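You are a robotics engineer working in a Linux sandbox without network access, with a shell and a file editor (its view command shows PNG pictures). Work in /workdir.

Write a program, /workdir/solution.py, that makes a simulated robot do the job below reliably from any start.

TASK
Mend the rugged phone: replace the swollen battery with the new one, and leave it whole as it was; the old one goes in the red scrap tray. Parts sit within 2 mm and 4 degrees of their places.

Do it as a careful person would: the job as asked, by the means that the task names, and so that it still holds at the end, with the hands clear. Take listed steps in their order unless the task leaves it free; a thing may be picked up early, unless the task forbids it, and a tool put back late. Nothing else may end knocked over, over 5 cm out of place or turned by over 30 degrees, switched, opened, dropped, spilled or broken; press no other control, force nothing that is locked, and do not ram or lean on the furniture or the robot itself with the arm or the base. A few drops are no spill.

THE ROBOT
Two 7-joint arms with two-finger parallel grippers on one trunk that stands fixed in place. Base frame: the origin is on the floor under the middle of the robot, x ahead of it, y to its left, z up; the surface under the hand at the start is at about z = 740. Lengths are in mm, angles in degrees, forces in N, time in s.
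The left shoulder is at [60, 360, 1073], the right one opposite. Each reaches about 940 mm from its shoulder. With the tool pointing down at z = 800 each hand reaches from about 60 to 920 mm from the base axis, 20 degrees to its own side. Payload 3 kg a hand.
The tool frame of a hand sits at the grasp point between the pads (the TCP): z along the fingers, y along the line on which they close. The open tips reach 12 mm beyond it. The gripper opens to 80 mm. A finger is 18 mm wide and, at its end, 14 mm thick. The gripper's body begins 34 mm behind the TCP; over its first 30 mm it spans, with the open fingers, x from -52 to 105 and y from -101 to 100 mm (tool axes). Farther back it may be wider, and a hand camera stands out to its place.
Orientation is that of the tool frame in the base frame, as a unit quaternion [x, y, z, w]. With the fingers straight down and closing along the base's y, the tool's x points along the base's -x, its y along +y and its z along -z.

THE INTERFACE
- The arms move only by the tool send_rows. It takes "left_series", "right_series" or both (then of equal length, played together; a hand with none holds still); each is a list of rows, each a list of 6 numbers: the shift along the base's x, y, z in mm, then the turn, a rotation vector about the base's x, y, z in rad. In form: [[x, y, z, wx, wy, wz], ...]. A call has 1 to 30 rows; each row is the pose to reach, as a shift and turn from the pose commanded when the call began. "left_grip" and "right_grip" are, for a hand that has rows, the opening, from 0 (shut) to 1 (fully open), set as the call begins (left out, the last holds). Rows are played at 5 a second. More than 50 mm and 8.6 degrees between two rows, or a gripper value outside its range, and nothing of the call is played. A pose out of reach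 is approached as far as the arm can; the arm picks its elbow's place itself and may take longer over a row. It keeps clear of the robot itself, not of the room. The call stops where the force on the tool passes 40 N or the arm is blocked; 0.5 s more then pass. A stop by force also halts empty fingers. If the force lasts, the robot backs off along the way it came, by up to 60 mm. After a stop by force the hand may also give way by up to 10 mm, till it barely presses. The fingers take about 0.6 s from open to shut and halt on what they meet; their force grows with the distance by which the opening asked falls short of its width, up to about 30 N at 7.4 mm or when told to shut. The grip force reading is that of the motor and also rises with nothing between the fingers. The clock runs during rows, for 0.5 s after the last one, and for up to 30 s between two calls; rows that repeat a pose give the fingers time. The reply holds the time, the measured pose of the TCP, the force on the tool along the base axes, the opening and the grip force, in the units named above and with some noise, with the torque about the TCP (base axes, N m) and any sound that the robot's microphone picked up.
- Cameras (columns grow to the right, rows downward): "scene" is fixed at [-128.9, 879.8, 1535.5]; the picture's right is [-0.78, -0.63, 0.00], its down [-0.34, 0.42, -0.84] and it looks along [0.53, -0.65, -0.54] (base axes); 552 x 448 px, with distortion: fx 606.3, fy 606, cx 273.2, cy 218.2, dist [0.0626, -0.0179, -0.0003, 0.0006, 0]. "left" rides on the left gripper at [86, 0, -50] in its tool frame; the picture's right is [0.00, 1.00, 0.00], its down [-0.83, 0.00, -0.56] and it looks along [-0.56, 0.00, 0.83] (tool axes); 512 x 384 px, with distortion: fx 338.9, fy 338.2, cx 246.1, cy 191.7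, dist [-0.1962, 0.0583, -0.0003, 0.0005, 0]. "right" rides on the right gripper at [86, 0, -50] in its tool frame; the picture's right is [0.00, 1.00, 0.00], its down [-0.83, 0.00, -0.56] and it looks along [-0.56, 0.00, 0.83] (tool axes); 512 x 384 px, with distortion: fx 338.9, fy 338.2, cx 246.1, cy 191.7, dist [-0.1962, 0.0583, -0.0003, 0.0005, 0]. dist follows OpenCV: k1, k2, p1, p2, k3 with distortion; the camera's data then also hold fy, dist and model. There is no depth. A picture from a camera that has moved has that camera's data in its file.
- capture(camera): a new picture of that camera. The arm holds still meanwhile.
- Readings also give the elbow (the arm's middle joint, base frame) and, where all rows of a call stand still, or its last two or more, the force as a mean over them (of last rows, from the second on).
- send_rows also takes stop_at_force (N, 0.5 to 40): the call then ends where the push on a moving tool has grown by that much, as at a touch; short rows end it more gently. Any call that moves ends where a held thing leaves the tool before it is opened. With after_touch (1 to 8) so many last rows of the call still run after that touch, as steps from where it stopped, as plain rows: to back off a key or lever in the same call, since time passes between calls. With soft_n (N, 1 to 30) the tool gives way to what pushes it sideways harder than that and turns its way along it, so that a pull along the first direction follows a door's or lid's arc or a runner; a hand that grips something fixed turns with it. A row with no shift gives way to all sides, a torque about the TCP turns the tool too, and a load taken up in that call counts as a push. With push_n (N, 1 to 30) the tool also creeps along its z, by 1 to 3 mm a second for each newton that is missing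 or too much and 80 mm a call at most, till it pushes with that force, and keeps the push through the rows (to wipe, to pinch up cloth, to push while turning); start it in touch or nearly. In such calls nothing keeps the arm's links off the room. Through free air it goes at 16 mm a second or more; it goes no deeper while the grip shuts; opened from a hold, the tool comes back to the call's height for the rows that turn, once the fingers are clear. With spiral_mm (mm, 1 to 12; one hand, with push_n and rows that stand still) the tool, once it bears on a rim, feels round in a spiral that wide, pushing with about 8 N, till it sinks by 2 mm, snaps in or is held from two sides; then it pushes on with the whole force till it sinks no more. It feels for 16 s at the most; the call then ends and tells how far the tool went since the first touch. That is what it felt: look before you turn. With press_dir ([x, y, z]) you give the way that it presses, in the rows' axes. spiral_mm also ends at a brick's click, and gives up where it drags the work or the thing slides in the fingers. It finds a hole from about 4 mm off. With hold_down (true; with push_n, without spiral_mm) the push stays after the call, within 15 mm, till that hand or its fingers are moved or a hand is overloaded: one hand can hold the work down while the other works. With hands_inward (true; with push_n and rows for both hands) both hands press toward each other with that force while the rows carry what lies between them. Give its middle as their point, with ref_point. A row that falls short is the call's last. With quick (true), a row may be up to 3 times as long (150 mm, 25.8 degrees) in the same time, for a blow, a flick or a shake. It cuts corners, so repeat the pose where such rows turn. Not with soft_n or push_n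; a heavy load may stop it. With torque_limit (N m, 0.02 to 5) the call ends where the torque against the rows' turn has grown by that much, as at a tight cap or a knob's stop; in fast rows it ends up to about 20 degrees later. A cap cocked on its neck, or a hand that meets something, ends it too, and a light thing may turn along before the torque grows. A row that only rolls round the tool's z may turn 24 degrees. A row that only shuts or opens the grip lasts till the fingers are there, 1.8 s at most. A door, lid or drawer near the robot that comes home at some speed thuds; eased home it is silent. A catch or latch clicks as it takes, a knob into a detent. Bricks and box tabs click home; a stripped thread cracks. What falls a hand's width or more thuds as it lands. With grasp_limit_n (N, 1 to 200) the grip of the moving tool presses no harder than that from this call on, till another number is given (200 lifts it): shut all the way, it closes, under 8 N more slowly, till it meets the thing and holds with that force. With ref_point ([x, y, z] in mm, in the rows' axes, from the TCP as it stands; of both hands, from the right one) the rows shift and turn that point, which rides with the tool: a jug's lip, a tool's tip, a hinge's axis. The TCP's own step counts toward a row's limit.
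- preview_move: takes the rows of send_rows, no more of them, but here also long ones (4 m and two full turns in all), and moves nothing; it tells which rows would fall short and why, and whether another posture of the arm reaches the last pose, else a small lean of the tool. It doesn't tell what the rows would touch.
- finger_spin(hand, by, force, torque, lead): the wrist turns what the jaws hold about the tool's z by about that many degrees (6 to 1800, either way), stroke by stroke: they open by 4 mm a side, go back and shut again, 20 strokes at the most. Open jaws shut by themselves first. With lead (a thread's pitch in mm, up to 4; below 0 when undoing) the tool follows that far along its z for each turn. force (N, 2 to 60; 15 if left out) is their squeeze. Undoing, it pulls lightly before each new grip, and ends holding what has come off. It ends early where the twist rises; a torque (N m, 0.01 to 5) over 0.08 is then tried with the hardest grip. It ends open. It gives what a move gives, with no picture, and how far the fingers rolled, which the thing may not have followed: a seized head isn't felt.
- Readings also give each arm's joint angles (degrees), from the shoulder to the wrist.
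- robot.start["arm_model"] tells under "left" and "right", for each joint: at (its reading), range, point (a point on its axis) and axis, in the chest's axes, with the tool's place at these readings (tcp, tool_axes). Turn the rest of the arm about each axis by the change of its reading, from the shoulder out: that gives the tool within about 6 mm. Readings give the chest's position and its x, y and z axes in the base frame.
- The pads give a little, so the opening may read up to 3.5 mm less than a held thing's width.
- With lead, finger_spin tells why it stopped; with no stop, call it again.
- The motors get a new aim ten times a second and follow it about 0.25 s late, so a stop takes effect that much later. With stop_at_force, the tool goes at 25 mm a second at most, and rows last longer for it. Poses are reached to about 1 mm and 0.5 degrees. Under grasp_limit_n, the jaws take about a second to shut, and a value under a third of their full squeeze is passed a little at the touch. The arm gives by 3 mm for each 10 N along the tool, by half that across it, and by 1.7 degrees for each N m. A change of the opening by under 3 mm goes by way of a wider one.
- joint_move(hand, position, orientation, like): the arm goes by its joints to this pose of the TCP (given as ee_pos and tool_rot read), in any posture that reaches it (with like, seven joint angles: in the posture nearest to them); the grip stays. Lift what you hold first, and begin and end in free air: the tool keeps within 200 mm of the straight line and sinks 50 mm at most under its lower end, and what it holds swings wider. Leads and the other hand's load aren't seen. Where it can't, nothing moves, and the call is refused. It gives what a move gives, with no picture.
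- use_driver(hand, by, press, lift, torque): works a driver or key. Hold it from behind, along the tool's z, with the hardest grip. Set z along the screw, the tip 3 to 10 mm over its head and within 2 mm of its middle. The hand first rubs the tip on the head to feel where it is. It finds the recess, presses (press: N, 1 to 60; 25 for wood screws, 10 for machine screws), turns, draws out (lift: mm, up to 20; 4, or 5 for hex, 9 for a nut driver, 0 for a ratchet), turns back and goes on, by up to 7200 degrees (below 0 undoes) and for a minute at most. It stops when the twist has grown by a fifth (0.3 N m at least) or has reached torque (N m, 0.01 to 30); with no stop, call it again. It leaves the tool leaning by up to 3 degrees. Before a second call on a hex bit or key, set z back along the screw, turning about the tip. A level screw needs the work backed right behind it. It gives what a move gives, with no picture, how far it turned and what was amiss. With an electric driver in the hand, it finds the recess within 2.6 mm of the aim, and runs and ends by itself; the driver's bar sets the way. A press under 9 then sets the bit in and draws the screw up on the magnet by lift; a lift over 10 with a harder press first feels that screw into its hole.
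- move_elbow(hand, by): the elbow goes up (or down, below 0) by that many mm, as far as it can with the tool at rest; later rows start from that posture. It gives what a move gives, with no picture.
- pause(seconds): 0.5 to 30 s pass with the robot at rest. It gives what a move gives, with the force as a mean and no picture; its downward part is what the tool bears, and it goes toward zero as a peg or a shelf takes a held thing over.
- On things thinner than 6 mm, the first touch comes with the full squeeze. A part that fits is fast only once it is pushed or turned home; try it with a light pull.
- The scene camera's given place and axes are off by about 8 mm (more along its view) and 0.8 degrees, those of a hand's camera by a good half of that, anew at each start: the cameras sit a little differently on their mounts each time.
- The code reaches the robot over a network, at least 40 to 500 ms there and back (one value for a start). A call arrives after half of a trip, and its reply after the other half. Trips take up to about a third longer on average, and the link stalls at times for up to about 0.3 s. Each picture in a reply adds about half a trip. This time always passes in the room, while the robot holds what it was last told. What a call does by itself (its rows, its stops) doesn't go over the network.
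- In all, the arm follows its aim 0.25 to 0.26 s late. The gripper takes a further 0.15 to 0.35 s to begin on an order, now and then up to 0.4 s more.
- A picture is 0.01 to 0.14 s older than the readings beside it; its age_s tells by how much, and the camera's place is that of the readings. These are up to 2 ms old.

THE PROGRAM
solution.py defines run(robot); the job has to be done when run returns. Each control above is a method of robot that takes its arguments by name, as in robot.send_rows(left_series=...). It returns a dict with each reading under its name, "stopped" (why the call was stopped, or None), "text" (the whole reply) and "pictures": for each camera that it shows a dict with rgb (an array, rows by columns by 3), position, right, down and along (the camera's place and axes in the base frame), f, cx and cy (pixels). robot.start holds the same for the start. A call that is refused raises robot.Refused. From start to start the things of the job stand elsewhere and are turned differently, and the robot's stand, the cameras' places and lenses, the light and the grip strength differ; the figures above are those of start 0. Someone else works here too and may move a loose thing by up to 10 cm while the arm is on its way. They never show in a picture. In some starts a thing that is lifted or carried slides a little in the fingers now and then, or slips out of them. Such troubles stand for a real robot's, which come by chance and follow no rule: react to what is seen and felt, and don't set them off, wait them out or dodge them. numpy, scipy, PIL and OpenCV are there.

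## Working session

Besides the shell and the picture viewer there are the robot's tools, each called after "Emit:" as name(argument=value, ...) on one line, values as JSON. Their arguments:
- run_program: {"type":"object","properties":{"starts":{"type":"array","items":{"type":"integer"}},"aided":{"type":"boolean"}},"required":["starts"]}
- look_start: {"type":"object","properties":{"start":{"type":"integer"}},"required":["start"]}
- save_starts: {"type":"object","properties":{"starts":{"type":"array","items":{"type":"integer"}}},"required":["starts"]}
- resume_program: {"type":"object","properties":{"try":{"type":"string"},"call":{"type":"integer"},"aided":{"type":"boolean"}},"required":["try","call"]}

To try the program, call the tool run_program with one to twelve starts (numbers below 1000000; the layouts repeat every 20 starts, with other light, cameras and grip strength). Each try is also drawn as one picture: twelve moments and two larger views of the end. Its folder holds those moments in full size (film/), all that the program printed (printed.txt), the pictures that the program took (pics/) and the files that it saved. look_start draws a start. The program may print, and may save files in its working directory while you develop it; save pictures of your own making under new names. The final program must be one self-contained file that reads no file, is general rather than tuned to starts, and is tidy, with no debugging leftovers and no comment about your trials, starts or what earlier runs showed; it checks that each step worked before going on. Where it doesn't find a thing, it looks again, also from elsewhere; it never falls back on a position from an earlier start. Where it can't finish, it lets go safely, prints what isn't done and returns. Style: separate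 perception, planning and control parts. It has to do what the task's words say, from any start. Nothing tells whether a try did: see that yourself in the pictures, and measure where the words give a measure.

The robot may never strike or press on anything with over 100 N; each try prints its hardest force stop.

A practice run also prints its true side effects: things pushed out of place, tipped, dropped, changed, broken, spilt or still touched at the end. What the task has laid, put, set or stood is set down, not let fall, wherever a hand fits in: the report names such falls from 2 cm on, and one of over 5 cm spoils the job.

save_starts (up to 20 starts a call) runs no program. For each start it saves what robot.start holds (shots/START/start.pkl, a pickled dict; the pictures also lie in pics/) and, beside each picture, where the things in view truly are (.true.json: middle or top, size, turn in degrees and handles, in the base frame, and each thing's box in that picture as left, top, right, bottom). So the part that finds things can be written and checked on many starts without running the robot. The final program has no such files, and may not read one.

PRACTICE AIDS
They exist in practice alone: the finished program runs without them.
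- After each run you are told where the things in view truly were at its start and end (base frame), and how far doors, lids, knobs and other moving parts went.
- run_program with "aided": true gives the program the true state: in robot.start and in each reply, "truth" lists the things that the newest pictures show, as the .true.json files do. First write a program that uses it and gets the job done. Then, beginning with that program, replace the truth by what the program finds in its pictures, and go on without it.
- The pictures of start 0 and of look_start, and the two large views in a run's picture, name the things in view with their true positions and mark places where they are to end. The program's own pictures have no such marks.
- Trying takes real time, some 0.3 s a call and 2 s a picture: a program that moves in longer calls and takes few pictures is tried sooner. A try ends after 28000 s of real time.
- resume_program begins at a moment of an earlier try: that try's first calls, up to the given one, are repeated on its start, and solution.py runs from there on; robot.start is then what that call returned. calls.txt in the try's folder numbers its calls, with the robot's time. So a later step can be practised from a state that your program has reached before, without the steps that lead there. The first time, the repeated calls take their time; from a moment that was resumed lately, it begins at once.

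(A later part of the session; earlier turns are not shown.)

```bash
cd /workdir && cat src/a_geometry.py src/b_models.py
```

```text
"""Replaces the rugged phone's swollen battery.

One hand lifts off the back cover and the seal lid and lays them on the mat, puts the swollen battery in the
scrap tray, seats the new battery, and snaps lid and cover on again. Poses come from fitting the things' known
edges to the hand camera's pictures; the catches are followed by their sounds. After any mishap the hand looks
over the board and the next step is planned from what it sees.
"""
import contextlib
import itertools
from dataclasses import dataclass, replace

import cv2
import numpy as np
from scipy.spatial.transform import Rotation


# ---------------------------------------------------------------- geometry

class Pose:
    """A rigid placement: position in mm and a rotation."""

    def __init__(self, position=(0, 0, 0), rotation=None):
        self.p = np.array(position, float)
        self.r = Rotation.identity() if rotation is None else rotation

    @staticmethod
    def level(x, y, z, yaw=0.0):
        return Pose((x, y, z), Rotation.from_euler("z", yaw, degrees=True))

    def __matmul__(self, other):
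        return Pose(self.apply(other.p), self.r * other.r)

    def apply(self, points):
        return np.asarray(points, float) @ self.r.as_matrix().T + self.p

    def inverse(self):
        back = self.r.inv()
        return Pose(-back.apply(self.p), back)

    def shifted(self, x=0.0, y=0.0, z=0.0):
        """Moved along the base axes."""
        return Pose(self.p + (x, y, z), self.r)

    def nudged(self, step):
        """Moved by [x, y, z, rx, ry, rz] (mm, degrees) in its own axes."""
        return self @ Pose(step[:3], Rotation.from_rotvec(np.radians(step[3:])))

    def step_to(self, other):
        """The nudge that leads from this pose to the other."""
        change = self.inverse() @ other
        return np.r_[change.p, np.degrees(change.r.as_rotvec())]

    @property
    def yaw(self):
        ahead = self.r.apply([1, 0, 0])
        return float(np.degrees(np.arctan2(ahead[1], ahead[0])))

    @property
    def tilt(self):
        return float(np.degrees(np.arccos(np.clip(self.r.as_matrix()[2, 2], -1, 1))))


HALF_TURN = Pose.level(0, 0, 0, 180)
UPSIDE_DOWN = Pose(rotation=Rotation.from_euler("x", 180, degrees=True))


def wrapped(angle):
    return (angle + 180) % 360 - 180


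def unit(vectors):
    return vectors / np.maximum(np.linalg.norm(vectors, axis=-1, keepdims=True), 1e-9)


def ramp(values, low, high):
    return np.clip((values - low) / (high - low), 0, 1)


def clearance(points, solids):
    """The least distance from points to solids, each a pose and its blocks; below 0 where a point is inside."""
    least = np.inf
    for pose, blocks in solids:
        local, blocks = pose.inverse().apply(points)[:, None], np.asarray(blocks, float)
        beyond = np.maximum(blocks[:, 0::2] - local, local - blocks[:, 1::2])
        least = min(least, (np.linalg.norm(np.maximum(beyond, 0), axis=2) + np.minimum(beyond.max(2), 0)).min())
    return least


# ---------------------------------------------------------------- what the things look like
# A thing's frame lies in the middle of its underside, x along its length. The phone's frame is the
# seat on its deck where battery, lid and cover belong, x toward its camera head.

TOP, FOOT, LIGHT, DARK = range(4)
CHAMFER = 0.5


def outline(x0, x1, y0, y1, radii=(0, 0), spacing=2.0, sides="nsew", margin=0.6):
    """Points and inward normals round a rectangle; radii round its -x and +x corners."""
    points, inward = [], []

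    def line(a, b, normal):
        length = np.hypot(b[0] - a[0], b[1] - a[1])
        count = max(1, int(length / spacing))
        for share in (margin + (np.arange(count) + 0.5) / count * (length - 2 * margin)) / length:
            points.append(np.add(a, share * np.subtract(b, a)))
            inward.append(normal)

    near, far = radii
    if "w" in sides:
        line((x0, y0 + near), (x0, y1 - near), (1, 0))
    if "e" in sides:
        line((x1, y0 + far), (x1, y1 - far), (-1, 0))
    if "s" in sides:
        line((x0 + near, y0), (x1 - far, y0), (0, 1))
    if "n" in sides:
        line((x0 + near, y1), (x1 - far, y1), (0, -1))
    for end, x, radius, sign in (("w", x0, near, -1), ("e", x1, far, 1)):
        if end in sides and radius > 4:
            for (y, side), angle in itertools.product(((y0, -1), (y1, 1)), np.radians([11, 34, 56, 79])):
                out = np.array([sign * np.cos(angle), side * np.sin(angle)])
                points.append((x - sign * radius, y - side * radius) + radius * out)
                inward.append(-out)
    return np.array(points, float), np.array(inward, float)


def oval(x, y, radii):
    radii = np.broadcast_to(radii, 2)
    angles = np.linspace(0, 2 * np.pi, int(2 * radii.sum()), endpoint=False)
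    out = np.c_[np.cos(angles), np.sin(angles)]
    return (x, y) + radii * out, -unit(out / radii)


def edges(kind, z, curve):
    """Rows of [x, y, z, inward x, inward y, kind]: a body's top or foot rim, or a light or dark mark."""
    points, inward = curve
    return np.c_[points, np.full(len(points), z), inward, np.full(len(points), kind)]


def body(height, curve):
    return np.vstack([edges(TOP, height, curve), edges(FOOT, 0, curve)])


def tub(height, outer, inner):
    return np.vstack([edges(TOP, height, outer), edges(FOOT, CHAMFER, outer), edges(DARK, height, inner)])


def patches(kind, z, boxes, **how):
    return np.vstack([edges(kind, z, outline(*box, margin=0.2, **how)) for box in boxes])


RIBS = patches(DARK, 14, [(x - 1.2, x + 1.2, -18.2, 18.2) for x in -35.25 + 5.53 * np.arange(8)], spacing=6)
HEAD_MARKS = np.vstack([
    edges(LIGHT, 14, oval(70.6, -16.4, 3.6)), edges(DARK, 14, oval(69.8, 0, 5.95)),
    patches(DARK, 14, [(x - 0.85, x + 0.85, 12, 21.8) for x in 62.75 + 3.4 * np.arange(5)], spacing=3, sides="we")])
LETTERS = np.vstack([
    patches(DARK, 12, [(-18.9, -16.7, 9.4, 10.5), (-21, -16.7, 0, 1.05), (-13, -8.6, 6.6, 7.75)],
            spacing=1, sides="ns"),
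    patches(DARK, 12, [(-22.35, -21.35, -1.8, -0.2), (-22.35, -21.35, 5.2, 8), (-17.4, -16.45, 5.2, 8),
                       (-13.1, -12.15, -3.6, -0.8), (-8.25, -7.25, -3.6, -0.8), (-8.25, -7.25, 8.1, 10.6)],
            spacing=1.2, sides="we")])
CELL = np.vstack([edges(TOP, 9, outline(-29.2, 22.2, -18, 18, (2, 0))),
                  edges(FOOT, 0, outline(-29.2, 22.2, -18, 18, (2, 0), sides="wns")),
                  patches(LIGHT, 9, [(23.9, 29.9, y - 1.8, y + 1.8) for y in (-5, 0, 5)], spacing=1.8, sides="wns"),
                  patches(LIGHT, 9, [(-25.6, -17.85, -13.85, 13.85)])])
CELL_BACK = np.vstack([CELL[CELL[:, 5] <= FOOT], patches(DARK, 9, [(22.2, 29, -18, 18)], sides="nse")])


@dataclass(eq=False)
class Thing:
    """`depth`: how far the fingers best reach down its sides. `catch`: catches that hold once it is snapped on."""
    name: str
    paint: str
    size: tuple
    edges: np.ndarray
    symmetric: bool = False
    depth: float = 0.0
    catch: int = 0


COVER = Thing("back cover", "olive", (103, 58, 14), np.vstack([body(14, outline(-51.5, 51.5, -29, 29, (9, 0))), RIBS]),
              depth=10.5, catch=2)
LID = Thing("seal lid", "orange", (68, 46, 12),
            np.vstack([body(12, outline(-34.1, 34.1, -23, 23, (3, 3))), LETTERS, LETTERS * (-1, -1, 1, -1, -1, 1)]),
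            symmetric=True, depth=9.5, catch=1)
NEW_BATTERY = Thing("new battery", "green", (58, 36, 9), CELL, depth=6.5)
OLD_BATTERY = Thing("swollen battery", "pale", (58, 36, 9),
                    np.vstack([CELL, edges(DARK, 9, oval(-4.6, -2.6, (8.8, 12.8)))]), depth=6.5)
TRAY = Thing("scrap tray", "red", (84, 100, 22), edges(TOP, 21.5, outline(-42, 42, -50, 50, (8.5, 8.5), 3)),
             symmetric=True)
BOARD = Thing("repair board", "blue", (280, 400, 9), edges(TOP, 9, outline(-140, 140, -200, 200, (8, 8), 10)),
              symmetric=True)
PHONE = Thing("phone", "olive", (136, 58, 14),
              np.vstack([body(14, outline(52.4, 83.6, -29, 29, (0, 9))), HEAD_MARKS,
                         edges(DARK, 0, outline(-38, 45, -28.6, 28.6, sides="ns"))]))
CLOSED_PHONE = Thing("closed phone", "olive", (136, 58, 14),
                     np.vstack([body(14, outline(-51.5, 83.6, -29, 29, (9, 9))), RIBS, HEAD_MARKS]))

PARTS = (COVER, LID, OLD_BATTERY, NEW_BATTERY)
MENDED = [NEW_BATTERY, LID, COVER]
UNDERSIDES = {
    COVER: replace(COVER, edges=tub(14, outline(-51.5, 51.5, -29, 29, (9, 0), spacing=8),
                                    outline(-49.5, 50.1, -27, 27, (7, 0)))),
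    LID: replace(LID, edges=tub(12, outline(-34.1, 34.1, -23, 23, (3, 3), spacing=4),
                                outline(-32.2, 32.2, -21.2, 21.2, (2, 2)))),
    OLD_BATTERY: replace(OLD_BATTERY, edges=CELL_BACK), NEW_BATTERY: replace(NEW_BATTERY, edges=CELL_BACK)}

# Solid blocks as (x0, x1, y0, y1, z0, z1): the phone in its holder, the tray, the new battery's rests,
# and the board on the table.
PHONE_BLOCKS = [(-63, 94, -40, 40, -15, -11), (-62, -40, -36, 36, -11, -3), (71, 93, -36, 36, -11, -3),
                (-52.4, 83.6, -29, 29, -11, 0), (52.4, 83.6, -29, 29, 0, 14),
                (-31.5, -12.5, -20.6, 20.6, 0, 4), (14.3, 32, -20.6, 20.6, 0, 4)]
TRAY_BLOCKS = [(-42, 42, -50, 50, 0, 4), (-42, -39, -50, 50, 0, 22), (39, 42, -50, 50, 0, 22),
               (-42, 42, -50, -47, 0, 22), (-42, 42, 47, 50, 0, 22)]
RESTS_BLOCKS = [(-24, 24, -16, 16, -8, 0)]
GROUND_BLOCKS = [(-140, 140, -200, 200, -50, 0), (-900, 900, -900, 900, -50, -9)]
TABLE_HEIGHT = 740.0
DECK_OVER_MAT = 15.0
RESTS_OVER_MAT = 8.0
TRAY_FLOOR = 4.0
FINGERTIP = 12.2


def blocks_of(thing):
    length, width, height = thing.size
    own = [(-length / 2, length / 2, -width / 2, width / 2, 0, height)]
    return np.array({PHONE: PHONE_BLOCKS, TRAY: TRAY_BLOCKS}.get(thing, own), float)


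def set_on_edge(part):
    """The model of a part that stands on a long side."""
    length, width, height = part.size
    rim = part.edges[part.edges[:, 5] == TOP, 0]
    return replace(part, size=(length, height, width), symmetric=True,
                   edges=body(width, outline(-np.ptp(rim) / 2, np.ptp(rim) / 2, -height / 2, height / 2)))


def underside_of(part, margin=0.0):
    """A grid of points over a part's underside."""
    x, y = np.divide(part.size[:2], 2) + margin
    return np.array(list(itertools.product(np.linspace(-x, x, 16), np.linspace(-y, y, 12), [0])))


def corners_of(part):
    length, width, height = part.size
    return np.array(list(itertools.product((-length / 2, length / 2), (-width / 2, width / 2), (0, height))))


def lowest(part, pose):
    return pose.apply(underside_of(part))[:, 2].min()
```

```bash
cd /workdir && sed -n 1,300p src/c_perception.py
```

```text
# ---------------------------------------------------------------- perception

# Hue's middle and half width in degrees, and the least saturation.
PAINTS = {"olive": (76, 38, 0.11), "green": (146, 28, 0.22), "orange": (22, 12, 0.6), "red": (358, 14, 0.4),
          "blue": (208, 18, 0.33)}
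FINGER_TINT = np.array([1.035, 1.0, 0.955])


def given_camera(picture):
    axes = np.array([picture["right"], picture["down"], picture["along"]], float).T
    return Pose(picture["position"], Rotation.from_matrix(axes))


class View:
    """One picture with its camera. `mount` corrects the camera's given place; `hidden` are solids before it."""

    def __init__(self, picture, mount=np.zeros(6), hidden=()):
        self.picture = picture
        self.rgb = picture["rgb"].astype(np.float32) / 255
        self.hsv = cv2.cvtColor(cv2.GaussianBlur(self.rgb, (0, 0), 1.0), cv2.COLOR_RGB2HSV)
        self.given = given_camera(picture)
        self.focal = np.array([picture["f"], picture.get("fy", picture["f"])], float)
        self._paints = {}
        self.hidden = hidden
        self.remount(mount)

    def remount(self, mount):
        self.camera = self.given.nudged(mount)
        self.hide(self.hidden)

    def hide(self, solids):
        self.hidden = solids
        self.clear = np.zeros(self.rgb.shape[:2], np.float32)
        self.clear[2:-2, 2:-2] = 1
        for solid in solids:
            cv2.fillConvexPoly(self.clear, cv2.convexHull(self.project(solid).astype(np.int32)), 0)

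    def project(self, points, camera=None):
        camera = camera or self.camera
        local = (np.asarray(points, float) - camera.p) @ camera.r.as_matrix()
        depth = np.maximum(local[..., 2], 1.0)
        x, y = local[..., 0] / depth, local[..., 1] / depth
        k1, k2, p1, p2, k3 = self.picture.get("dist", np.zeros(5))
        r2 = np.minimum(x * x + y * y, 2.0)
        radial = 1 + r2 * (k1 + r2 * (k2 + r2 * k3))
        bent = np.stack([x * radial + 2 * p1 * x * y + p2 * (r2 + 2 * x * x),
                         y * radial + 2 * p2 * x * y + p1 * (r2 + 2 * y * y)], -1)
        return np.clip(bent * self.focal + (self.picture["cx"], self.picture["cy"]), -5000, 5000)

    def paint(self, name):
        """How much each pixel is of that colour, from 0 to 1."""
        if name not in self._paints:
            hue, saturation, value = cv2.split(self.hsv)
            if name == "pale":
                warm = ramp(abs(wrapped(hue - 32)), 26, 18) * ramp(saturation, 0.62, 0.52)
                share = np.maximum(warm, ramp(saturation, 0.16, 0.08)) * ramp(value, 0.24, 0.32)
            else:
                middle, width, least = PAINTS[name]
                share = (ramp(abs(wrapped(hue - middle)), width + 3, width - 3)
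                         * ramp(saturation, least - 0.04, least + 0.04) * ramp(value, 0.04, 0.09))
            self._paints[name] = share.astype(np.float32)
        return self._paints[name]

    @staticmethod
    def sample(layer, pixels):
        pixels = pixels.astype(np.float32)
        return cv2.remap(layer, pixels[..., 0], pixels[..., 1], cv2.INTER_LINEAR)

    def pixels_per_mm(self, point):
        return self.focal[0] / np.linalg.norm(point - self.camera.p)


@dataclass
class Matches:
    """Model edges in sight, and how far across its course (pixels, outward) the picture shows each."""
    edges: np.ndarray
    pixels: np.ndarray
    normals: np.ndarray
    offsets: np.ndarray
    found: np.ndarray

    def misfit(self, view, pose, camera=None):
        gap = view.project(pose.apply(self.edges[self.found, :3]), camera) - self.pixels[self.found]
        return np.sum(gap * self.normals[self.found], 1) - self.offsets[self.found]


def edges_in_sight(view, model, pose):
    """The edges that the camera sees, their pixels and outward normals, and whether a side face adjoins."""
    model = model.copy()
    points, foot = model[:, :3], model[:, 5] == FOOT
    inward = np.c_[model[:, 3:5], np.zeros(len(points))]
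    side_seen = np.sum((pose.inverse().apply(view.camera.p) - points) * inward, 1) < 0
    points[side_seen & (model[:, 5] == TOP), 2] -= CHAMFER
    pixels = view.project(pose.apply(points))
    along = view.project(pose.apply(points + 0.2 * np.cross(inward, [0, 0, 1]))) - pixels
    inside = view.project(pose.apply(points + 0.2 * np.where(foot[:, None], [0, 0, 1], inward))) - pixels
    normals = unit(along[:, ::-1] * (1, -1))
    normals *= np.where(np.sum(normals * inside, 1) > 0, -1, 1)[:, None]
    clear = view.sample(view.clear, np.stack([pixels - 4 * normals, pixels + 4 * normals])).min(0) > 0.99
    keep = (side_seen | ~foot) & clear
    return model[keep], pixels[keep], normals[keep], side_seen[keep]


def profiles(view, layer, pixels, normals, steps):
    """A layer's values across each edge, averaged over a short stretch along it."""
    track = pixels[:, None] + steps[None, :, None] * normals[:, None]
    beside = 1.2 * normals[:, None, ::-1] * (1, -1)
    return sum(view.sample(layer, track + k * beside) for k in (-1, 0, 1)) / 3


def best_peaks(score, steps, least):
    """Each row's highest peak, near ones preferred: its place between the steps, and whether there is one."""
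    peak = (score[:, 1:-1] >= score[:, :-2]) & (score[:, 1:-1] >= score[:, 2:]) & (score[:, 1:-1] > least)
    peak &= (score[:, :-2] != 0) & (score[:, 2:] != 0)
    best = np.argmax(score[:, 1:-1] * peak * np.exp(-0.5 * (steps[1:-1] / steps[-1]) ** 2), 1)
    rows = np.arange(len(score))
    before, at, after = (score[rows, best + k] for k in range(3))
    between = np.clip(0.5 * (before - after) / np.minimum(before - 2 * at + after, -1e-6), -0.5, 0.5)
    return steps[best + 1] + between * (steps[1] - steps[0]), peak[rows, best]


def match_paint(view, thing, pose, reach):
    """Where the thing's colour ends, within `reach` pixels of its top rim. On a side face it may end anywhere."""
    seen, pixels, normals, side_seen = edges_in_sight(view, thing.edges[thing.edges[:, 5] == TOP], pose)
    if len(seen) == 0:
        return Matches(seen, pixels, normals, np.zeros(0), np.zeros(0, bool))
    side = np.sum((view.project(pose.apply(seen[:, :3] * (1, 1, 0))) - pixels) * normals, 1) * side_seen
    flank = 5
    steps = np.arange(-int(reach) - 1 - flank, int(reach) + 2 + flank, dtype=float)
    paint = profiles(view, view.paint(thing.paint), pixels, normals, steps)
    clear = profiles(view, view.clear, pixels, normals, steps) > 0.99
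    drop = cv2.filter2D(paint, -1, np.sign(np.arange(flank, -flank - 1, -1))[None] / flank)
    score = drop[:, flank:-flank] * (clear[:, :-2 * flank] & clear[:, 2 * flank:])
    offsets, found = best_peaks(score, steps[flank:-flank], 0.3)
    on_side = (offsets > 0) & (offsets < side)
    return Matches(seen, pixels, normals, offsets - side * (offsets > 0), found & ~on_side)


def match_slopes(view, thing, pose, reach):
    """Where the picture changes most steeply, within `reach` pixels of each rim and mark.

    At a rim the thing's colour has to end too; pale tells less, since metal and labels share it."""
    seen, pixels, normals, side_seen = edges_in_sight(view, thing.edges, pose)
    if len(seen) == 0:
        return Matches(seen, pixels, normals, np.zeros(0), np.zeros(0, bool))
    flank, kinds = 5, seen[:, 5:]
    half = int(2 * reach) + 1 + flank
    steps = np.arange(-half, half + 1) / 2
    paint = profiles(view, view.paint(thing.paint), pixels, normals, steps)
    clear = profiles(view, view.clear, pixels, normals, steps) > 0.99
    shade = profiles(view, view.rgb, pixels, normals, steps)
    shade /= shade.mean((1, 2), keepdims=True) + 0.15
    slope = shade[:, flank - 2:-flank - 2] - shade[:, flank + 2:-flank + 2]
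    inner, outer = paint[:, :-2 * flank], paint[:, 2 * flank:]
    crease = (kinds == TOP) & side_seen[:, None]
    telling = 0.8 if thing.paint == "pale" else 1.0
    rim = np.linalg.norm(slope, axis=2) * ramp(inner - telling * outer * ~crease, 0.1, 0.35)
    score = np.select([kinds == LIGHT, kinds == DARK], [0.58 * slope.sum(2), -0.58 * slope.sum(2)], rim)
    offsets, found = best_peaks(score * (clear[:, :-2 * flank] & clear[:, 2 * flank:]), steps[flank:-flank], 0.04)
    return Matches(seen, pixels, normals, offsets, found)


def robust_solve(misfit, start, spread, scale):
    """Gauss-Newton on misfit(x), blind to outliers beyond a few `scale`; x is held to 0 within `spread`."""
    x = np.array(start, float)
    free = np.flatnonzero(spread)
    errors = misfit(x)
    jacobian = np.stack([(misfit(x + 0.01 * np.eye(len(x))[k]) - errors) / 0.01 for k in free], 1)
    prior = np.asarray(spread, float)[free] ** -2
    change = np.zeros(len(free))
    for widening in (4, 2, 1, 1, 1):
        rest = errors + jacobian @ change
        weights = 1 / (1 + (rest / (scale * widening)) ** 2) ** 2 / (3 * scale) ** 2
        change = -np.linalg.solve(jacobian.T @ (weights[:, None] * jacobian) + np.diag(prior),
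                                  jacobian.T @ (weights * errors) + prior * x[free])
    x[free] += change
    return x


@dataclass
class Sighting:
    """A fitted pose, and the share of the model's edges that the pictures confirm there."""
    pose: Pose
    quality: float


# How far a pose may differ from its guess: x, y, z in mm and turns about them in degrees; 0 is fixed.
LYING = (20, 20, 0, 0, 0, 20)
LOOSE = (20, 20, 20, 15, 15, 20)
STANDING = (20, 20, 4, 8, 4, 20)
SQUARE = (2, 2, 2, 0, 0, 1)
STILL = (2, 2, 0, 0, 0, 1)
LEANS = [(sign * roll, pitch) for sign in (-1, 1) for roll, pitch in ((20, 0), (38, 0), (58, 0), (25, 15), (25, -15))]
LEANS += [(0, pitch) for pitch in (-30, -15, 15, 30)]
STEEPEST_LEAN = 75


def fit(views, thing, guess, spread=LYING, reach=6.0):
    """Draws a guessed pose, good to `reach` mm, onto the edges in one or more pictures."""
    step = np.zeros(6)
    stages = [(match_paint, mm) for mm in (reach, reach, reach / 2, reach / 2) if mm > 2]
    stages += [(match_slopes, min(mm, reach)) for mm in (2.4, 1.5, 1.0, 0.6)]
    for match, mm in stages:
        pose = guess.nudged(step)
        spans = [max(mm * view.pixels_per_mm(pose.p), 2.0) for view in views]
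        matches = [match(view, thing, pose, span) for view, span in zip(views, spans)]
        if sum(m.found.sum() for m in matches) < 8:
            return Sighting(pose, 0.0)
        step = robust_solve(lambda x: np.concatenate([m.misfit(view, guess.nudged(x))
                                                      for view, m in zip(views, matches)]),
                            step, spread, 0.3 * np.mean(spans))
    return judged(views, thing, guess.nudged(step))


def judged(views, thing, pose):
    agrees = []
    for view in views:
        span = max(0.4 * view.pixels_per_mm(pose.p), 1.0)
        matches = match_slopes(view, thing, pose, 2 * span)
        agrees += list(matches.found & (abs(matches.offsets) < span))
    return Sighting(pose, sum(agrees) / max(len(agrees), 40))


def best_fit(views, thing, guess, spread=LYING):
    """Like fit, from several starts: rims, side faces and ribs run alike and can be taken for one another."""
    best = fit(views, thing, guess, spread, reach=2.0)
    for x, y, reach in ((0, 0, 7), (-4, 0, 2), (4, 0, 2), (-7, 0, 5), (7, 0, 5), (0, -5, 2), (0, 5, 2)):
        if best.quality > 0.93:
            break
        other = fit(views, thing, guess.nudged([x, y, 0, 0, 0, 0]), spread, reach)
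        if other.quality > best.quality + 0.02:
            best = other
    return best


def level_grid(centre, radius, cell):
    ticks = np.arange(-radius, radius + cell / 2, cell)
    return np.stack([*np.meshgrid(ticks, ticks), np.zeros((len(ticks),) * 2)], -1) + centre


def correlate(layer, kernel):
    return cv2.filter2D(layer, -1, kernel, borderType=cv2.BORDER_CONSTANT)


def best_places(grid, yaws, scores, count, least, apart):
    """The level poses with the highest scores, of which there is a map over the grid for each yaw."""
    score, turn = np.max(scores, 0), np.argmax(scores, 0)
    for _ in range(count):
        at = np.unravel_index(np.argmax(score), score.shape)
        if score[at] > least:
            yield Pose.level(*grid[at], yaws[turn[at]])
        score[np.linalg.norm(grid - grid[at], axis=2) < apart] = 0


def likely_poses(view, thing, centre, radius, count=3):
    """Level poses round `centre` where a patch of the thing's colour has its size and shape."""
    top = thing.edges[thing.edges[:, 5] == TOP]
    middle, half = (top[:, 0].max() + top[:, 0].min()) / 2, np.ptp(top[:, :2], axis=0) / 2
    cell = max(2.5, half.min() / 14)
    grid = level_grid(centre, radius, cell)
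    pixels = view.project(grid + (0, 0, thing.size[2] / 2))
    layer = (view.sample(view.paint(thing.paint), pixels) - 0.3) * view.sample(view.clear, pixels)
    x, y, _ = level_grid(0, np.ceil(np.hypot(*half) / cell) + 4, 1).transpose(2, 0, 1)
    yaws, scores = np.arange(-90, 90, 7.5), []
    for angle in np.radians(yaws):
        beyond = np.maximum(abs(x * np.cos(angle) + y * np.sin(angle)) - half[0] / cell,
                            abs(y * np.cos(angle) - x * np.sin(angle)) - half[1] / cell)
        inside, ring = ramp(beyond, 0.4, -0.4), ramp(beyond, 0.4, 1.2) * ramp(beyond, 3.6, 2.8)
        scores.append(correlate(layer, inside / inside.sum() - ring / ring.sum()))
    return [place @ flip @ Pose((-middle, 0, 0)) for place in best_places(grid, yaws, scores, count, 0.25, half.max())
            for flip in [Pose()] + [HALF_TURN] * (not thing.symmetric)]


def marked_poses(view, part, centre, radius):
    """Level poses round `centre` where the picture shows the marks on a part's top, whatever lies about it."""
    marks = part.edges[part.edges[:, 5] > FOOT]
    if len(marks) == 0:
        return []
    grid = level_grid(centre, radius, 1)
    pixels = view.project(grid + (0, 0, part.size[2]))
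    shade = cv2.GaussianBlur(np.log(view.sample(view.rgb.mean(2), pixels) + 0.05), (0, 0), 0.9)
    slopes = np.array(np.gradient(shade)[::-1])
    slopes *= view.sample(view.clear, pixels) / (np.linalg.norm(slopes, axis=0) + 0.04)
    brighter = np.c_[marks[:, 3:5], np.zeros(len(marks))] * np.where(marks[:, 5:] == LIGHT, 1, -1) / len(marks)
    span, yaws, scores = int(np.linalg.norm(marks[:, :2], axis=1).max()) + 2, np.arange(-180, 180, 5), []
    for turn in Rotation.from_euler("z", yaws[:, None], degrees=True):
        x, y, _ = np.round(turn.apply(marks[:, :3])).astype(int).T + span
        kernel = np.zeros((2 * span + 1, 2 * span + 1, 3))
        np.add.at(kernel, (y, x), turn.apply(brighter))
        scores.append(sum(correlate(slopes[axis], kernel[..., axis]) for axis in (0, 1)))
    return list(best_places(grid, yaws, scores, 2, 0.2, 20))


def leaning_poses(view, thing, level):
    """Poses that fill the same spot of the picture as a level one, but lean with one edge raised."""
    length, width, height = thing.size
    middle = level.apply([0, 0, height / 2])
    ray = middle - view.camera.p
```

```bash
cd /workdir && sed -n 301,570p src/c_perception.py
```

```text
    for roll, pitch in LEANS:
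        rise = (width * np.sin(np.radians(abs(roll))) + length * np.sin(np.radians(abs(pitch)))) / 2
        yield (Pose(middle + ray * rise / ray[2], level.r * Rotation.from_euler("xy", [roll, pitch], degrees=True))
               @ Pose((0, 0, -height / 2)))


def best_sighting(view, thing, guesses, spread=LYING, plausible=lambda pose: True, reach=7.0):
    """The best of the fits from these guesses: the likeliest are refined for as long as they gain."""
    best = Sighting(Pose(), 0.0)
    firsts = [fit([view], thing, guess, spread, reach) for guess in guesses]
    for sighting in sorted((first for first in firsts if plausible(first.pose)), key=lambda s: -s.quality)[:5]:
        for _ in range(4):
            before, sighting = sighting, best_fit([view], thing, sighting.pose, spread)
            if sighting.quality < before.quality + 0.03:
                break
        if sighting.quality > best.quality and plausible(sighting.pose):
            best = sighting
        if best.quality > 0.93:
            break
    return best


def calibrate(views, thing, guess):
    """The hand camera's mount error and the thing's pose, from pictures of it taken from several sides."""
    matches = []
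    for view in views:
        alone = fit([view], thing, guess, (20, 20, 10, 1, 1, 3), reach=14)
        matches.append(match_slopes(view, thing, alone.pose, 2.0))
    spread = (8, 8, 8, 1, 1, 1, 30, 30, 3, 0, 0, 10)
    x = np.zeros(12)
    for scale in (12, 3, 1, 0.7, 0.7):
        x = robust_solve(lambda v: np.concatenate([m.misfit(view, guess.nudged(v[6:]), view.given.nudged(v[:6]))
                                                   for view, m in zip(views, matches)]), x, spread, scale)
        if scale <= 1:
            for view in views:
                view.remount(x[:6])
            matches = [match_slopes(view, thing, guess.nudged(x[6:]), 2.0) for view in views]
    return x[:6], judged(views, thing, guess.nudged(x[6:]))


def finger_solids(tool, opening):
    """Corners of solids that enclose the two fingers, for a tool pose and an opening."""
    solids = []
    for side in (-1, 1):
        tip = [(x, side * (opening / 2 + y), z) for x in (-11, 11) for y in (-2.5, 17) for z in (-12, 14)]
        root = [(x, side * (opening / 2 + y), z) for x in (-14, 14) for y, z in
                ((4, -12), (16, 0), (14, -34), (40, -34))]
        solids += [tool.apply(tip), tool.apply(root)]
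    return solids


def colour_gains(picture, fingers):
    """Factors for red, green and blue that undo the picture's colour cast, judged by the grey fingers."""
    view = View(picture, hidden=fingers)
    _, saturation, value = cv2.split(view.hsv)
    grey = view.rgb[(view.clear == 0) & (saturation < 0.25) & (value > 0.3) & (value < 0.97)]
    return FINGER_TINT * np.median(grey[:, 1:2] / grey, 0) if len(grey) > 200 else np.ones(3)


def marks_seen(view, part, pose):
    """Whether the marks on a part's top show in a near picture; they don't when it lies upside down."""
    return judged([view], replace(part, edges=part.edges[part.edges[:, 5] > FOOT]), pose).quality > 0.45


class Scene:
    """What is known of the workplace: where each thing was last seen, and which parts sit in the phone.

    The pose of a part in `flipped` is that of its box as it lies, with z up. That of a thing in `vague`
    is a guess or comes from afar."""

    def __init__(self):
        self.poses = {}
        self.inside = [OLD_BATTERY, LID, COVER]
        self.flipped, self.vague = set(), set()
        self.decoys = []
        self.first_overview = self.rests = None

    @property
    def mat(self):
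        return self.poses[PHONE].p[2] - DECK_OVER_MAT

    @property
    def loose(self):
        return [part for part in PARTS if part not in self.inside]

    def pose(self, thing):
        return self.poses[PHONE if thing in self.inside else thing]

    def on_edge(self, thing):
        return self.pose(thing).tilt > STEEPEST_LEAN

    def model(self, thing):
        """What shows of a thing. The cover, when on, makes one shape with the phone."""
        if thing in self.flipped:
            return UNDERSIDES[thing]
        return CLOSED_PHONE if thing in (PHONE, COVER) and COVER in self.inside else thing

    def ground(self):
        return [(Pose.level(*self.poses[BOARD].p[:2], self.mat, self.poses[BOARD].yaw), GROUND_BLOCKS)]

    def obstacles(self, apart_from):
        """The solids of all else that stands on the board."""
        things = [thing for thing in (PHONE, TRAY, *PARTS) if thing in (*self.inside, *self.poses)]
        rests = [(self.rests, RESTS_BLOCKS)] if self.rests else []
        return [(self.pose(thing), blocks_of(thing)) for thing in things if thing is not apart_from] + rests

    def on_board(self, point, margin=0.0):
        return np.all(abs(self.poses[BOARD].inverse().apply(point)[:2]) < np.divide(BOARD.size[:2], 2) + margin)

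    def plausible(self, view, thing, pose):
        """A loose part is on or by the board, and neither floats nor sinks into the board or the phone."""
        if not self.on_board(pose.p, 70) or any(other is thing and np.linalg.norm((pose.p - place)[:2]) < 15
                                                for other, place in self.decoys):
            return False
        if thing not in self.loose:
            return True
        points, doubt = pose.apply(underside_of(thing)), 2 + 4 / view.pixels_per_mm(pose.p)
        solids = self.ground() + self.obstacles(thing)
        return (clearance(points, self.ground() + [(self.poses[PHONE], PHONE_BLOCKS)]) > -doubt
                and clearance(points, solids) < doubt + RESTS_OVER_MAT * (self.rests is None))

    def guesses(self, view, thing, model, centre, radius):
        """Ever wider guesses, with how far off they may be: where it was, lying round `centre`, leaning there."""
        if thing in (*self.inside, *self.poses):
            yield [self.pose(thing)], 7
        if thing not in self.loose:
            height = self.mat if thing is TRAY else self.poses[PHONE].p[2]
            yield likely_poses(view, model, np.r_[centre[:2], height], radius), 7
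            return
        yield [pose for level in (2, DECK_OVER_MAT + 3)
               for pose in marked_poses(view, model, np.r_[centre[:2], self.mat + level], min(radius, 200))], 2
        spots = likely_poses(view, model, np.r_[centre[:2], self.mat + 3], radius)
        yield spots + [self.poses[PHONE]], 7
        yield [pose for spot in spots for pose in leaning_poses(view, model, spot)], 7

    def seek(self, view, thing, model, centre, radius, sure):
        """The best sighting of a thing round `centre`; the search ends at one that is as good as `sure`."""
        best = Sighting(Pose(), 0.0)
        for guesses, reach in self.guesses(view, thing, model, centre, radius):
            found = best_sighting(view, model, guesses, LOOSE if thing in self.loose else LYING,
                                  lambda pose: pose.tilt < STEEPEST_LEAN and self.plausible(view, thing, pose), reach)
            best = max(best, found, key=lambda sighting: sighting.quality)
            if best.quality > sure:
                break
        return best

    def seek_upside_down(self, view, part):
        """A sure sighting of a part that lies on the mat without its marks showing, or None."""
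        spots = likely_poses(view, part, np.r_[self.poses[BOARD].p[:2], self.mat], 300)
        found = best_sighting(view, UNDERSIDES[part], spots, LYING, lambda pose: self.plausible(view, part, pose))
        return found if found.quality > 0.75 else None

    def seek_on_edge(self, view, part):
        """A sure sighting of a part that stands on a long side, or None. The holder's bright rim looks alike."""
        model, holder = set_on_edge(part), [(self.poses[PHONE], PHONE_BLOCKS)]
        rolled = Pose((0, part.size[2] / 2, part.size[1] / 2), Rotation.from_euler("x", 90, degrees=True))
        spots = likely_poses(view, model, np.r_[self.poses[BOARD].p[:2], self.mat], 300, 4)
        found = best_sighting(view, model, spots, STANDING, lambda pose: clearance([pose.p], holder) > 4
                              and self.plausible(view, part, pose @ rolled))
        return Sighting(found.pose @ rolled, found.quality) if found.quality > 0.85 else None

    def survey(self, view, things):
        """Notes roughly where these things are in a picture from afar; returns those that it doesn't show."""
        missing = []
        for thing in things:
            model, exact = self.model(thing), thing in self.poses.keys() - self.vague
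            if exact and fit([view], model, self.poses[thing], STILL, 2).quality > 0.6:
                continue
            sighting = self.seek(view, thing, model, self.poses[BOARD].p, 300, sure=0.75)
            if sighting.quality < 0.75 and thing in self.loose:
                sighting = self.seek_upside_down(view, thing) or self.seek_on_edge(view, thing) or sighting
            if sighting.quality < 0.5:
                missing.append(thing)
            else:
                self.poses[thing] = sighting.pose
                self.vague.add(thing)
        return missing

    def examine(self, view, thing):
        """The thing's exact pose from a near picture, or None if that doesn't show it."""
        loose = thing in self.loose
        if loose:
            sighting = self.either_way_up(view, thing)
        else:
            sighting = self.seek(view, thing, self.model(thing), self.pose(thing).p, 130, sure=0.8)
        if sighting.quality < (0.7 if loose else 0.55):
            self.vague.add(thing)
            return None
        return self.note(view, thing, sighting)

    def confirm(self, first, second, thing):
        """The thing's pose from two near pictures, or None if the second doesn't show it in the same place."""
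        known, model = self.pose(thing), self.model(thing)
        spread = LOOSE if thing in self.loose else LYING
        again = best_fit([second], model, known, spread)
        if again.quality < 0.55 or np.abs(known.step_to(again.pose)).max() > 3 + 0.05 * known.tilt:
            return None
        return self.note(second, thing, fit([first, second], model, again.pose, spread, reach=1.5))

    def note(self, view, thing, sighting):
        model = self.model(thing)
        pose = self.settled(view, model, sighting) if thing in self.loose else sighting.pose
        self.poses[PHONE if model is CLOSED_PHONE else thing] = pose
        self.vague.discard(thing)
        return pose

    def either_way_up(self, view, part):
        """The best sighting of a loose part; notes whether it lies upside down."""
        upright = self.seek(view, part, part, self.pose(part).p, 130, sure=0.85)
        if upright.quality < 0.7 or not marks_seen(view, part, upright.pose):
            bare = self.seek(view, part, UNDERSIDES[part], self.pose(part).p, 130, sure=0.85)
            upright = best_sighting(view, part, [bare.pose, bare.pose @ HALF_TURN], LOOSE)
            if upright.quality < 0.7 or not marks_seen(view, part, upright.pose):
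                if bare.quality < 0.75:
                    return Sighting(bare.pose, 0.0)
                self.flipped.add(part)
                return bare
        self.flipped.discard(part)
        return upright

    def settled(self, view, thing, sighting):
        """Lays a sighting flat on the nearest surface, if the picture agrees as well with that."""
        pose = sighting.pose
        levels = self.mat + np.array([-BOARD.size[2], 0, TRAY_FLOOR, RESTS_OVER_MAT, DECK_OVER_MAT])
        level = levels[np.argmin(abs(levels - pose.p[2]))]
        if pose.tilt > 5 + 5 / view.pixels_per_mm(pose.p) or abs(level - pose.p[2]) > 4:
            return pose
        ray = pose.p - view.camera.p
        flat = Pose.level(*(pose.p + ray * (level - pose.p[2]) / ray[2]), pose.yaw)
        lying = fit([view], thing, flat, LYING, reach=1.5)
        return lying.pose if lying.quality > sighting.quality - 0.08 else pose

    def bare_mat(self, points):
        """Whether these points showed as plain mat before the work began."""
        view = self.first_overview
        return view.sample(view.paint("blue"), view.project(points)[None]).mean() > 0.97


def hold_in(view, part, tool, expected):
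    """The tool's pose in the frame of the part that it holds, or None if the picture doesn't show that part.

    A part mostly sits as before or has slid along the fingers; that it has swung takes better evidence."""
    guess, best = tool @ expected.inverse(), Sighting(Pose(), 0.0)
    for slide in (0, 2.5, 5, 7.5, -2.5, -5):
        if best.quality < 0.85:
            square = fit([view], part, guess.shifted(*tool.r.apply([0, 0, slide])), SQUARE, reach=2.0)
            best = square if square.quality > best.quality + 0.03 else best
    if best.quality < 0.75:
        axis = abs(np.round(expected.r.apply([0, 1, 0])))
        swung = [tool @ Pose((0, 0, FINGERTIP / 2), Rotation.from_euler("y", lean, degrees=True))
                 @ Pose((0, 0, slide - FINGERTIP / 2)) @ expected.inverse()
                 for slide in (0, 4) for lean in (0, 8, -8, 18, -18)]
        other = best_sighting(view, part, swung, np.r_[6 - 4 * axis, 0.7 + 7 * axis])
        if other.quality > max(best.quality + 0.15, 0.65):
            best = other
    return best.pose.inverse() @ tool if best.quality > 0.45 else None


def sits_home(part, phone, view):
    """Whether the picture shows the part flat and true in its seat."""
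    sighting = best_fit([view], part, phone, (4, 4, 2, 2, 2, 4))
    lying = fit([view], part, sighting.pose, (4, 4, 0, 0, 0, 4), reach=1.0)
    x, y, z, roll, pitch, yaw = phone.step_to(lying.pose)
    return sighting.quality > 0.6 and np.hypot(x, y) < 1.9 and abs(z) < 2 and np.hypot(roll, pitch) < 2 and abs(yaw) < 3
```

```bash
cd /workdir && cat src/d_planning.py
```

```text
# ---------------------------------------------------------------- planning
# A hold is the tool's pose in the frame of the part that it grips.

DOWN = Rotation.from_quat([0, 1, 0, 0])
CARRY_OVER_DECK = 23.0
HEADINGS = {"left": (-165, 52), "right": (-52, 165)}
OUTWARD = {"left": 1, "right": -1}
SHOULDER_Y = 360.0
HAND_DOWN = [0, 0, 0, 120, 0, 60, 0]
HAND_INWARD = [0, 20, 10, 138, 95, 80, -70]
SHIFTS = (0, -3, 3, -8, 8, -14, 14, -24, 24)


def hand_pose(position, heading, pitch=0.0, roll=0.0):
    return Pose(position, Rotation.from_euler("xyz", [roll, pitch, heading], degrees=True) * DOWN)


def heading_of(tool):
    return Pose(rotation=tool.r * DOWN.inv()).yaw


def lean_of(tool):
    return 180 - tool.tilt


def within_wrist(side, heading):
    low, high = HEADINGS[side]
    return low <= wrapped(heading) <= high


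def easy_heading(side, yaw):
    """The heading along a line of this yaw that the wrist reaches best."""
    return min((wrapped(yaw + flip) for flip in (0, 180) if within_wrist(side, yaw + flip)), key=abs)


def plain_hold(part):
    """Fingers straight down on the middle of the part's long sides."""
    return Pose((0, 0, part.size[2] - part.depth + FINGERTIP), DOWN)


def by_the_ends(hold):
    return abs(hold.r.apply([0, 1, 0])[0]) > 0.7


def is_plain(hold):
    return not by_the_ends(hold) and lean_of(hold) < 8


def span_of(part, hold):
    """The part's width between the fingers."""
    return part.size[0] if by_the_ends(hold) else part.size[1]


def squared(hold):
    """The hold after the pads have shut: they centre the part and turn its sides flat to themselves."""
    across = hold.r.apply([0, 1, 0])
    axis = np.round(across)
    return Pose(hold.p - axis * (hold.p @ axis), Rotation.align_vectors([axis], [across])[0] * hold.r)


def hand_points(span, gap):
    """Points under the gripper's body and in the room that the fingers take while they open by `gap`."""
    fingers = [(x, side * (span / 2 + share * (gap / 2 + 14 + 0.72 * max(0, up - 10))), FINGERTIP - up)
               for x in (-9, 0, 9) for side in (-1, 1) for share in np.linspace(0, 1, 8)
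               for up in (0, 6, 12, 18, 25, 33, 42)]
    palm = [(x, y, -34) for x in np.linspace(-52, 105, 6) for y in np.linspace(-101, 101, 7)]
    return np.array(fingers + palm)


def hand_clearance(scene, part, pose, hold, gap):
    points = (pose @ hold).apply(hand_points(span_of(part, hold), gap))
    return clearance(points, scene.obstacles(part) + scene.ground())


def footprint(thing, pose, margin=0.0):
    blocks = blocks_of(thing)
    low, high = blocks[:, [0, 2]].min(0), blocks[:, [1, 3]].max(0)
    centre = pose.apply(np.r_[(low + high) / 2, 0])
    return tuple(map(float, centre[:2])), tuple(map(float, high - low + 2 * margin)), pose.yaw


def overlap(one, other):
    return cv2.rotatedRectangleIntersection(one, other)[0] != cv2.INTERSECT_NONE


def scrapped(scene):
    """Whether the old battery lies on the tray's floor, within its walls."""
    if OLD_BATTERY in scene.inside:
        return False
    corners = (scene.poses[TRAY].inverse() @ scene.poses[OLD_BATTERY]).apply(corners_of(OLD_BATTERY))
    return np.all(abs(corners[:, :2]) < np.divide(TRAY.size[:2], 2)) and corners[:, 2].min() < TRAY_FLOOR + 4


def astray(scene, part):
    """Whether a loose part lies on or against something else."""
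    pose = scene.poses[part]
    under = [PHONE, TRAY] + [other for other in scene.loose if scene.poses[other].p[2] < pose.p[2] - 1]
    return pose.tilt > 8 or any(overlap(footprint(part, pose, -3), footprint(other, scene.poses[other]))
                                for other in under)


def next_step(scene):
    """What to do next and with which part, or None when all is done."""
    if TRAY in scene.vague:
        return "check", TRAY
    for part in sorted(scene.loose, key=lambda part: -scene.poses[part].p[2]):
        if part in scene.vague:
            return "topple" if scene.on_edge(part) else "check", part
        if part is OLD_BATTERY and not scrapped(scene):
            return "scrap", part
        if part is not OLD_BATTERY and astray(scene, part):
            return "park", part
    count = len(scene.inside)
    if scene.inside != MENDED[:count]:
        return "scrap" if scene.inside[-1] is OLD_BATTERY else "park", scene.inside[-1]
    return ("fit", MENDED[count]) if count < len(MENDED) else None


def possible_grips(side, part, pose):
    """Holds, each with its awkwardness and the fingers' gap. The hand may follow a part's lean wholly or in part."""
    length, width, height = part.size
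    straightening = (pose.r.inv() * Pose.level(0, 0, 0, pose.yaw).r).as_rotvec()
    for turn, upright in itertools.product((0, 180, 90, -90), np.linspace(0, 1, 1 + int(pose.tilt / 4))):
        span, run = (length, width) if turn % 180 else (width, length)
        along, across = Pose.level(0, 0, 0, turn).apply(np.eye(3)[:2])
        hand = Rotation.from_rotvec(upright * straightening) * hand_pose((0, 0, 0), turn).r
        skew = np.arccos(np.clip(hand.apply([0, 1, 0]) @ across, -1, 1))
        tool = pose @ Pose(rotation=hand)
        if skew > np.radians(24) or not within_wrist(side, heading_of(tool)):
            continue
        base = (6 * bool(turn % 180) + 2 * (turn == 180 and not part.symmetric) + 0.005 * abs(heading_of(tool))
                + 0.05 * lean_of(tool) + 0.2 * np.degrees(skew) + 0.4 * max(0.0, np.degrees(skew) - 12))
        for shift, bite, gap in itertools.product(SHIFTS, (part.depth, 8, 6, 4), (14, 9, 5)):
            if span + gap < 79 and abs(shift) <= run / 2 - 8 and bite <= part.depth:
                past_middle = (bite - height / 2) * np.cos(skew) + span / 2 * np.sin(skew)
                hold = Pose(shift * along + (0, 0, height / 2) + hand.apply([0, 0, past_middle - FINGERTIP]), hand)
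                yield base + 0.15 * abs(shift) + 0.8 * (part.depth - bite) + 0.2 * (14 - gap), hold, gap


def plan_grip(scene, side, part, pose, to_seat=False):
    """The hold and opening that keep the hand clearest of all else, here and, if so asked, at the part's seat."""
    least, best = np.inf, None
    for cost, hold, gap in sorted(possible_grips(side, part, pose), key=lambda grip: grip[0]):
        if cost >= least:
            break
        cost += 6 * max(0.0, 1.8 - hand_clearance(scene, part, pose, hold, gap))
        if to_seat and cost < least:
            seat = plan_seating(scene, part, hold, room=1.3)
            cost += 8 * (seat is None)
        if cost < least:
            least, best = cost, (hold, span_of(part, hold) + gap)
    return best


def cramped(scene, part, pose, hold, opening):
    return hand_clearance(scene, part, pose, hold, opening - span_of(part, hold)) < 0.6


def plan_shove(scene, side, part):
    """Where shut fingers start and end a push that brings a part to where it can be gripped, or None."""
    pose, others = scene.poses[part], scene.obstacles(part)
    corners, fingers = pose.apply(corners_of(part)), hand_points(0, 0)
    touching = min(clearance(pose.apply(underside_of(part)), others), 0)
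    for distance, turn in itertools.product((15, 30, 45, 60, 80), (180, 0, 90, -90)):
        way = Pose.level(*corners.mean(0)[:2], corners[:, 2].min(), pose.yaw + turn)
        shifts = way.r.apply(np.outer(np.linspace(0, distance, 9), [1, 0, 0]))
        swept = np.vstack(pose.apply(underside_of(part)) + shifts[:, None])
        moved = pose.shifted(*shifts[-1])
        if not scene.on_board(moved.p, -35) or clearance(swept, others) < touching - 1.5:
            continue
        rear = way.inverse().apply(corners)[:, 0].min()
        for height, aside in itertools.product((3, 6), (0, -7, 7, -14, 14)):
            start, end = (hand_pose(way.apply([rear - 9 + run, aside, height + FINGERTIP]), easy_heading(side, way.yaw))
                          for run in (-5, distance))
            if clearance(np.vstack(start.apply(fingers) + shifts[:, None]), others + scene.ground()) > 1.5:
                if not cramped(scene, part, moved, *plan_grip(scene, side, part, moved)):
                    return start, end
                break
    return None


def plan_toppling(scene, side, part):
    """Where shut fingers start and end a push that tips a standing part over toward its freer side."""
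    pose, others = scene.poses[part], scene.obstacles(part)
    _, width, height = part.size
    corners, pushes = pose.apply(corners_of(part)), []
    for turn in (90, -90):
        way = Pose.level(*corners.mean(0)[:2], corners[:, 2].min(), pose.yaw + turn)
        start, end = (hand_pose(way.apply([run - 9, 0, width - 9 + FINGERTIP]), easy_heading(side, way.yaw))
                      for run in (-height / 2 - 9, width / 2 - height / 2))
        fallen = (way @ Pose.level((width + height) / 2, 0, height, 90)).apply(underside_of(part))
        room = min(clearance(start.apply(hand_points(0, 0)), others), 2) + 0.1 * clearance(fallen, others)
        pushes.append((room, start, end))
    return max(pushes, key=lambda push: push[0])[1:]


def plan_release(scene, part, pose, hold):
    """The opening that frees the part and leaves the fingers clear of its neighbours."""
    gap = max((8, 6, 4), key=lambda gap: round(min(hand_clearance(scene, part, pose, hold, gap), 1.0), 1))
    return span_of(part, hold) + gap


def plan_seating(scene, part, hold, room=0.0):
    """The part's pose in the phone if this hold can put it there, else None."""
    phone = scene.poses[PHONE]
    for seat in [phone] + [phone @ HALF_TURN] * part.symmetric:
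        if (part not in scene.flipped and is_plain(hold) and abs(hold.p[0]) < 7 + 0.11 * part.size[0] - room
                and abs(wrapped(heading_of(seat @ hold) - phone.yaw)) < 20
                and hand_clearance(scene, part, seat, hold, 4) > room):
            return seat
    return None


def plan_parking(scene, side, part, hold):
    """A pose on the bare mat: near the phone, in line with it, off the batteries' ways, with room for the fingers.

    A part that sits askew in the fingers is set down on one edge, so that the hand needn't lean far."""
    phone, others = scene.poses[PHONE], scene.obstacles(part)
    taken = [footprint(thing, scene.poses[thing]) for thing in (PHONE, TRAY, *scene.loose) if thing is not part]
    ways = [footprint(NEW_BATTERY, Pose.level(*(phone.p + share * (scene.poses[end].p - phone.p)), phone.yaw))
            for end in (TRAY, NEW_BATTERY) if end is not part for share in (0.4, 0.7)]
    tipping = unit(np.cross(hold.r.apply([0, 0, -1]), [0, 0, 1])) * max(0.0, lean_of(hold) - 8)
    resting = Pose(rotation=Rotation.from_rotvec(tipping, degrees=True))
    resting = resting.shifted(z=-lowest(part, resting))
    fingers = np.vstack([grip.apply(hand_points(span_of(part, grip), 10))
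                         for grip in (resting @ hold, plain_hold(part))])
    offsets = sorted(itertools.product(range(-110, 111, 10), range(-180, 181, 10)),
                     key=lambda d: abs(d[1]) + 0.5 * d[0] - 0.1 * OUTWARD[side] * d[1])
    turns = sorted(range(-180, 180, 15), key=lambda t: min(abs(t), 181 - abs(t)) if part.symmetric else abs(t))
    turns = [turn for turn in turns if within_wrist(side, phone.yaw + turn + heading_of(resting @ hold))]
    for (margin, kept_free), turn, offset in itertools.product(((10, ways), (10, []), (4, [])), turns[:4], offsets):
        pose = Pose.level(*(phone.p[:2] + offset), scene.mat, phone.yaw + turn)
        room = footprint(part, pose, margin)
        if (not any(overlap(room, other) for other in taken + kept_free)
                and scene.bare_mat(pose.apply(underside_of(part, 5)))
                and clearance(pose.apply(fingers), others) > 0.6 * margin):
            return pose @ resting
    return None


def plan_scrapping(scene, side, hold):
    """The old battery's pose in the middle of the tray, the fingers closing along the tray's longer side."""
    tray = scene.poses[TRAY]
    yaw = easy_heading(side, tray.yaw) - heading_of(hold)
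    middle = Pose.level(*tray.p[:2], tray.p[2] + TRAY_FLOOR, yaw)
    return middle @ Pose(-0.5 * hold.p * (1, 1, 0))


def plan_offering(scene, side):
    """Where a hand holds a part out, level and toward the other hand."""
    x, y, _ = scene.poses[BOARD].p
    return hand_pose((x - 30, y, scene.mat + 185), 0, roll=-90 * OUTWARD[side])


def plan_taking(part, hold):
    """The second hand's pose in the frame of the first: facing it, its fingers beside the first pair."""
    middle, _, far_face = hold.inverse().p
    return Pose((np.copysign(23, middle), 0, far_face - part.size[2] + FINGERTIP), UPSIDE_DOWN.r)


def plan_rest(scene, side):
    """Where a hand waits, out of the other's way."""
    outward = max(SHOULDER_Y, 430 + scene.poses[BOARD].p[1] * OUTWARD[side])
    return hand_pose((550, outward * OUTWARD[side], 1130), 0)
```

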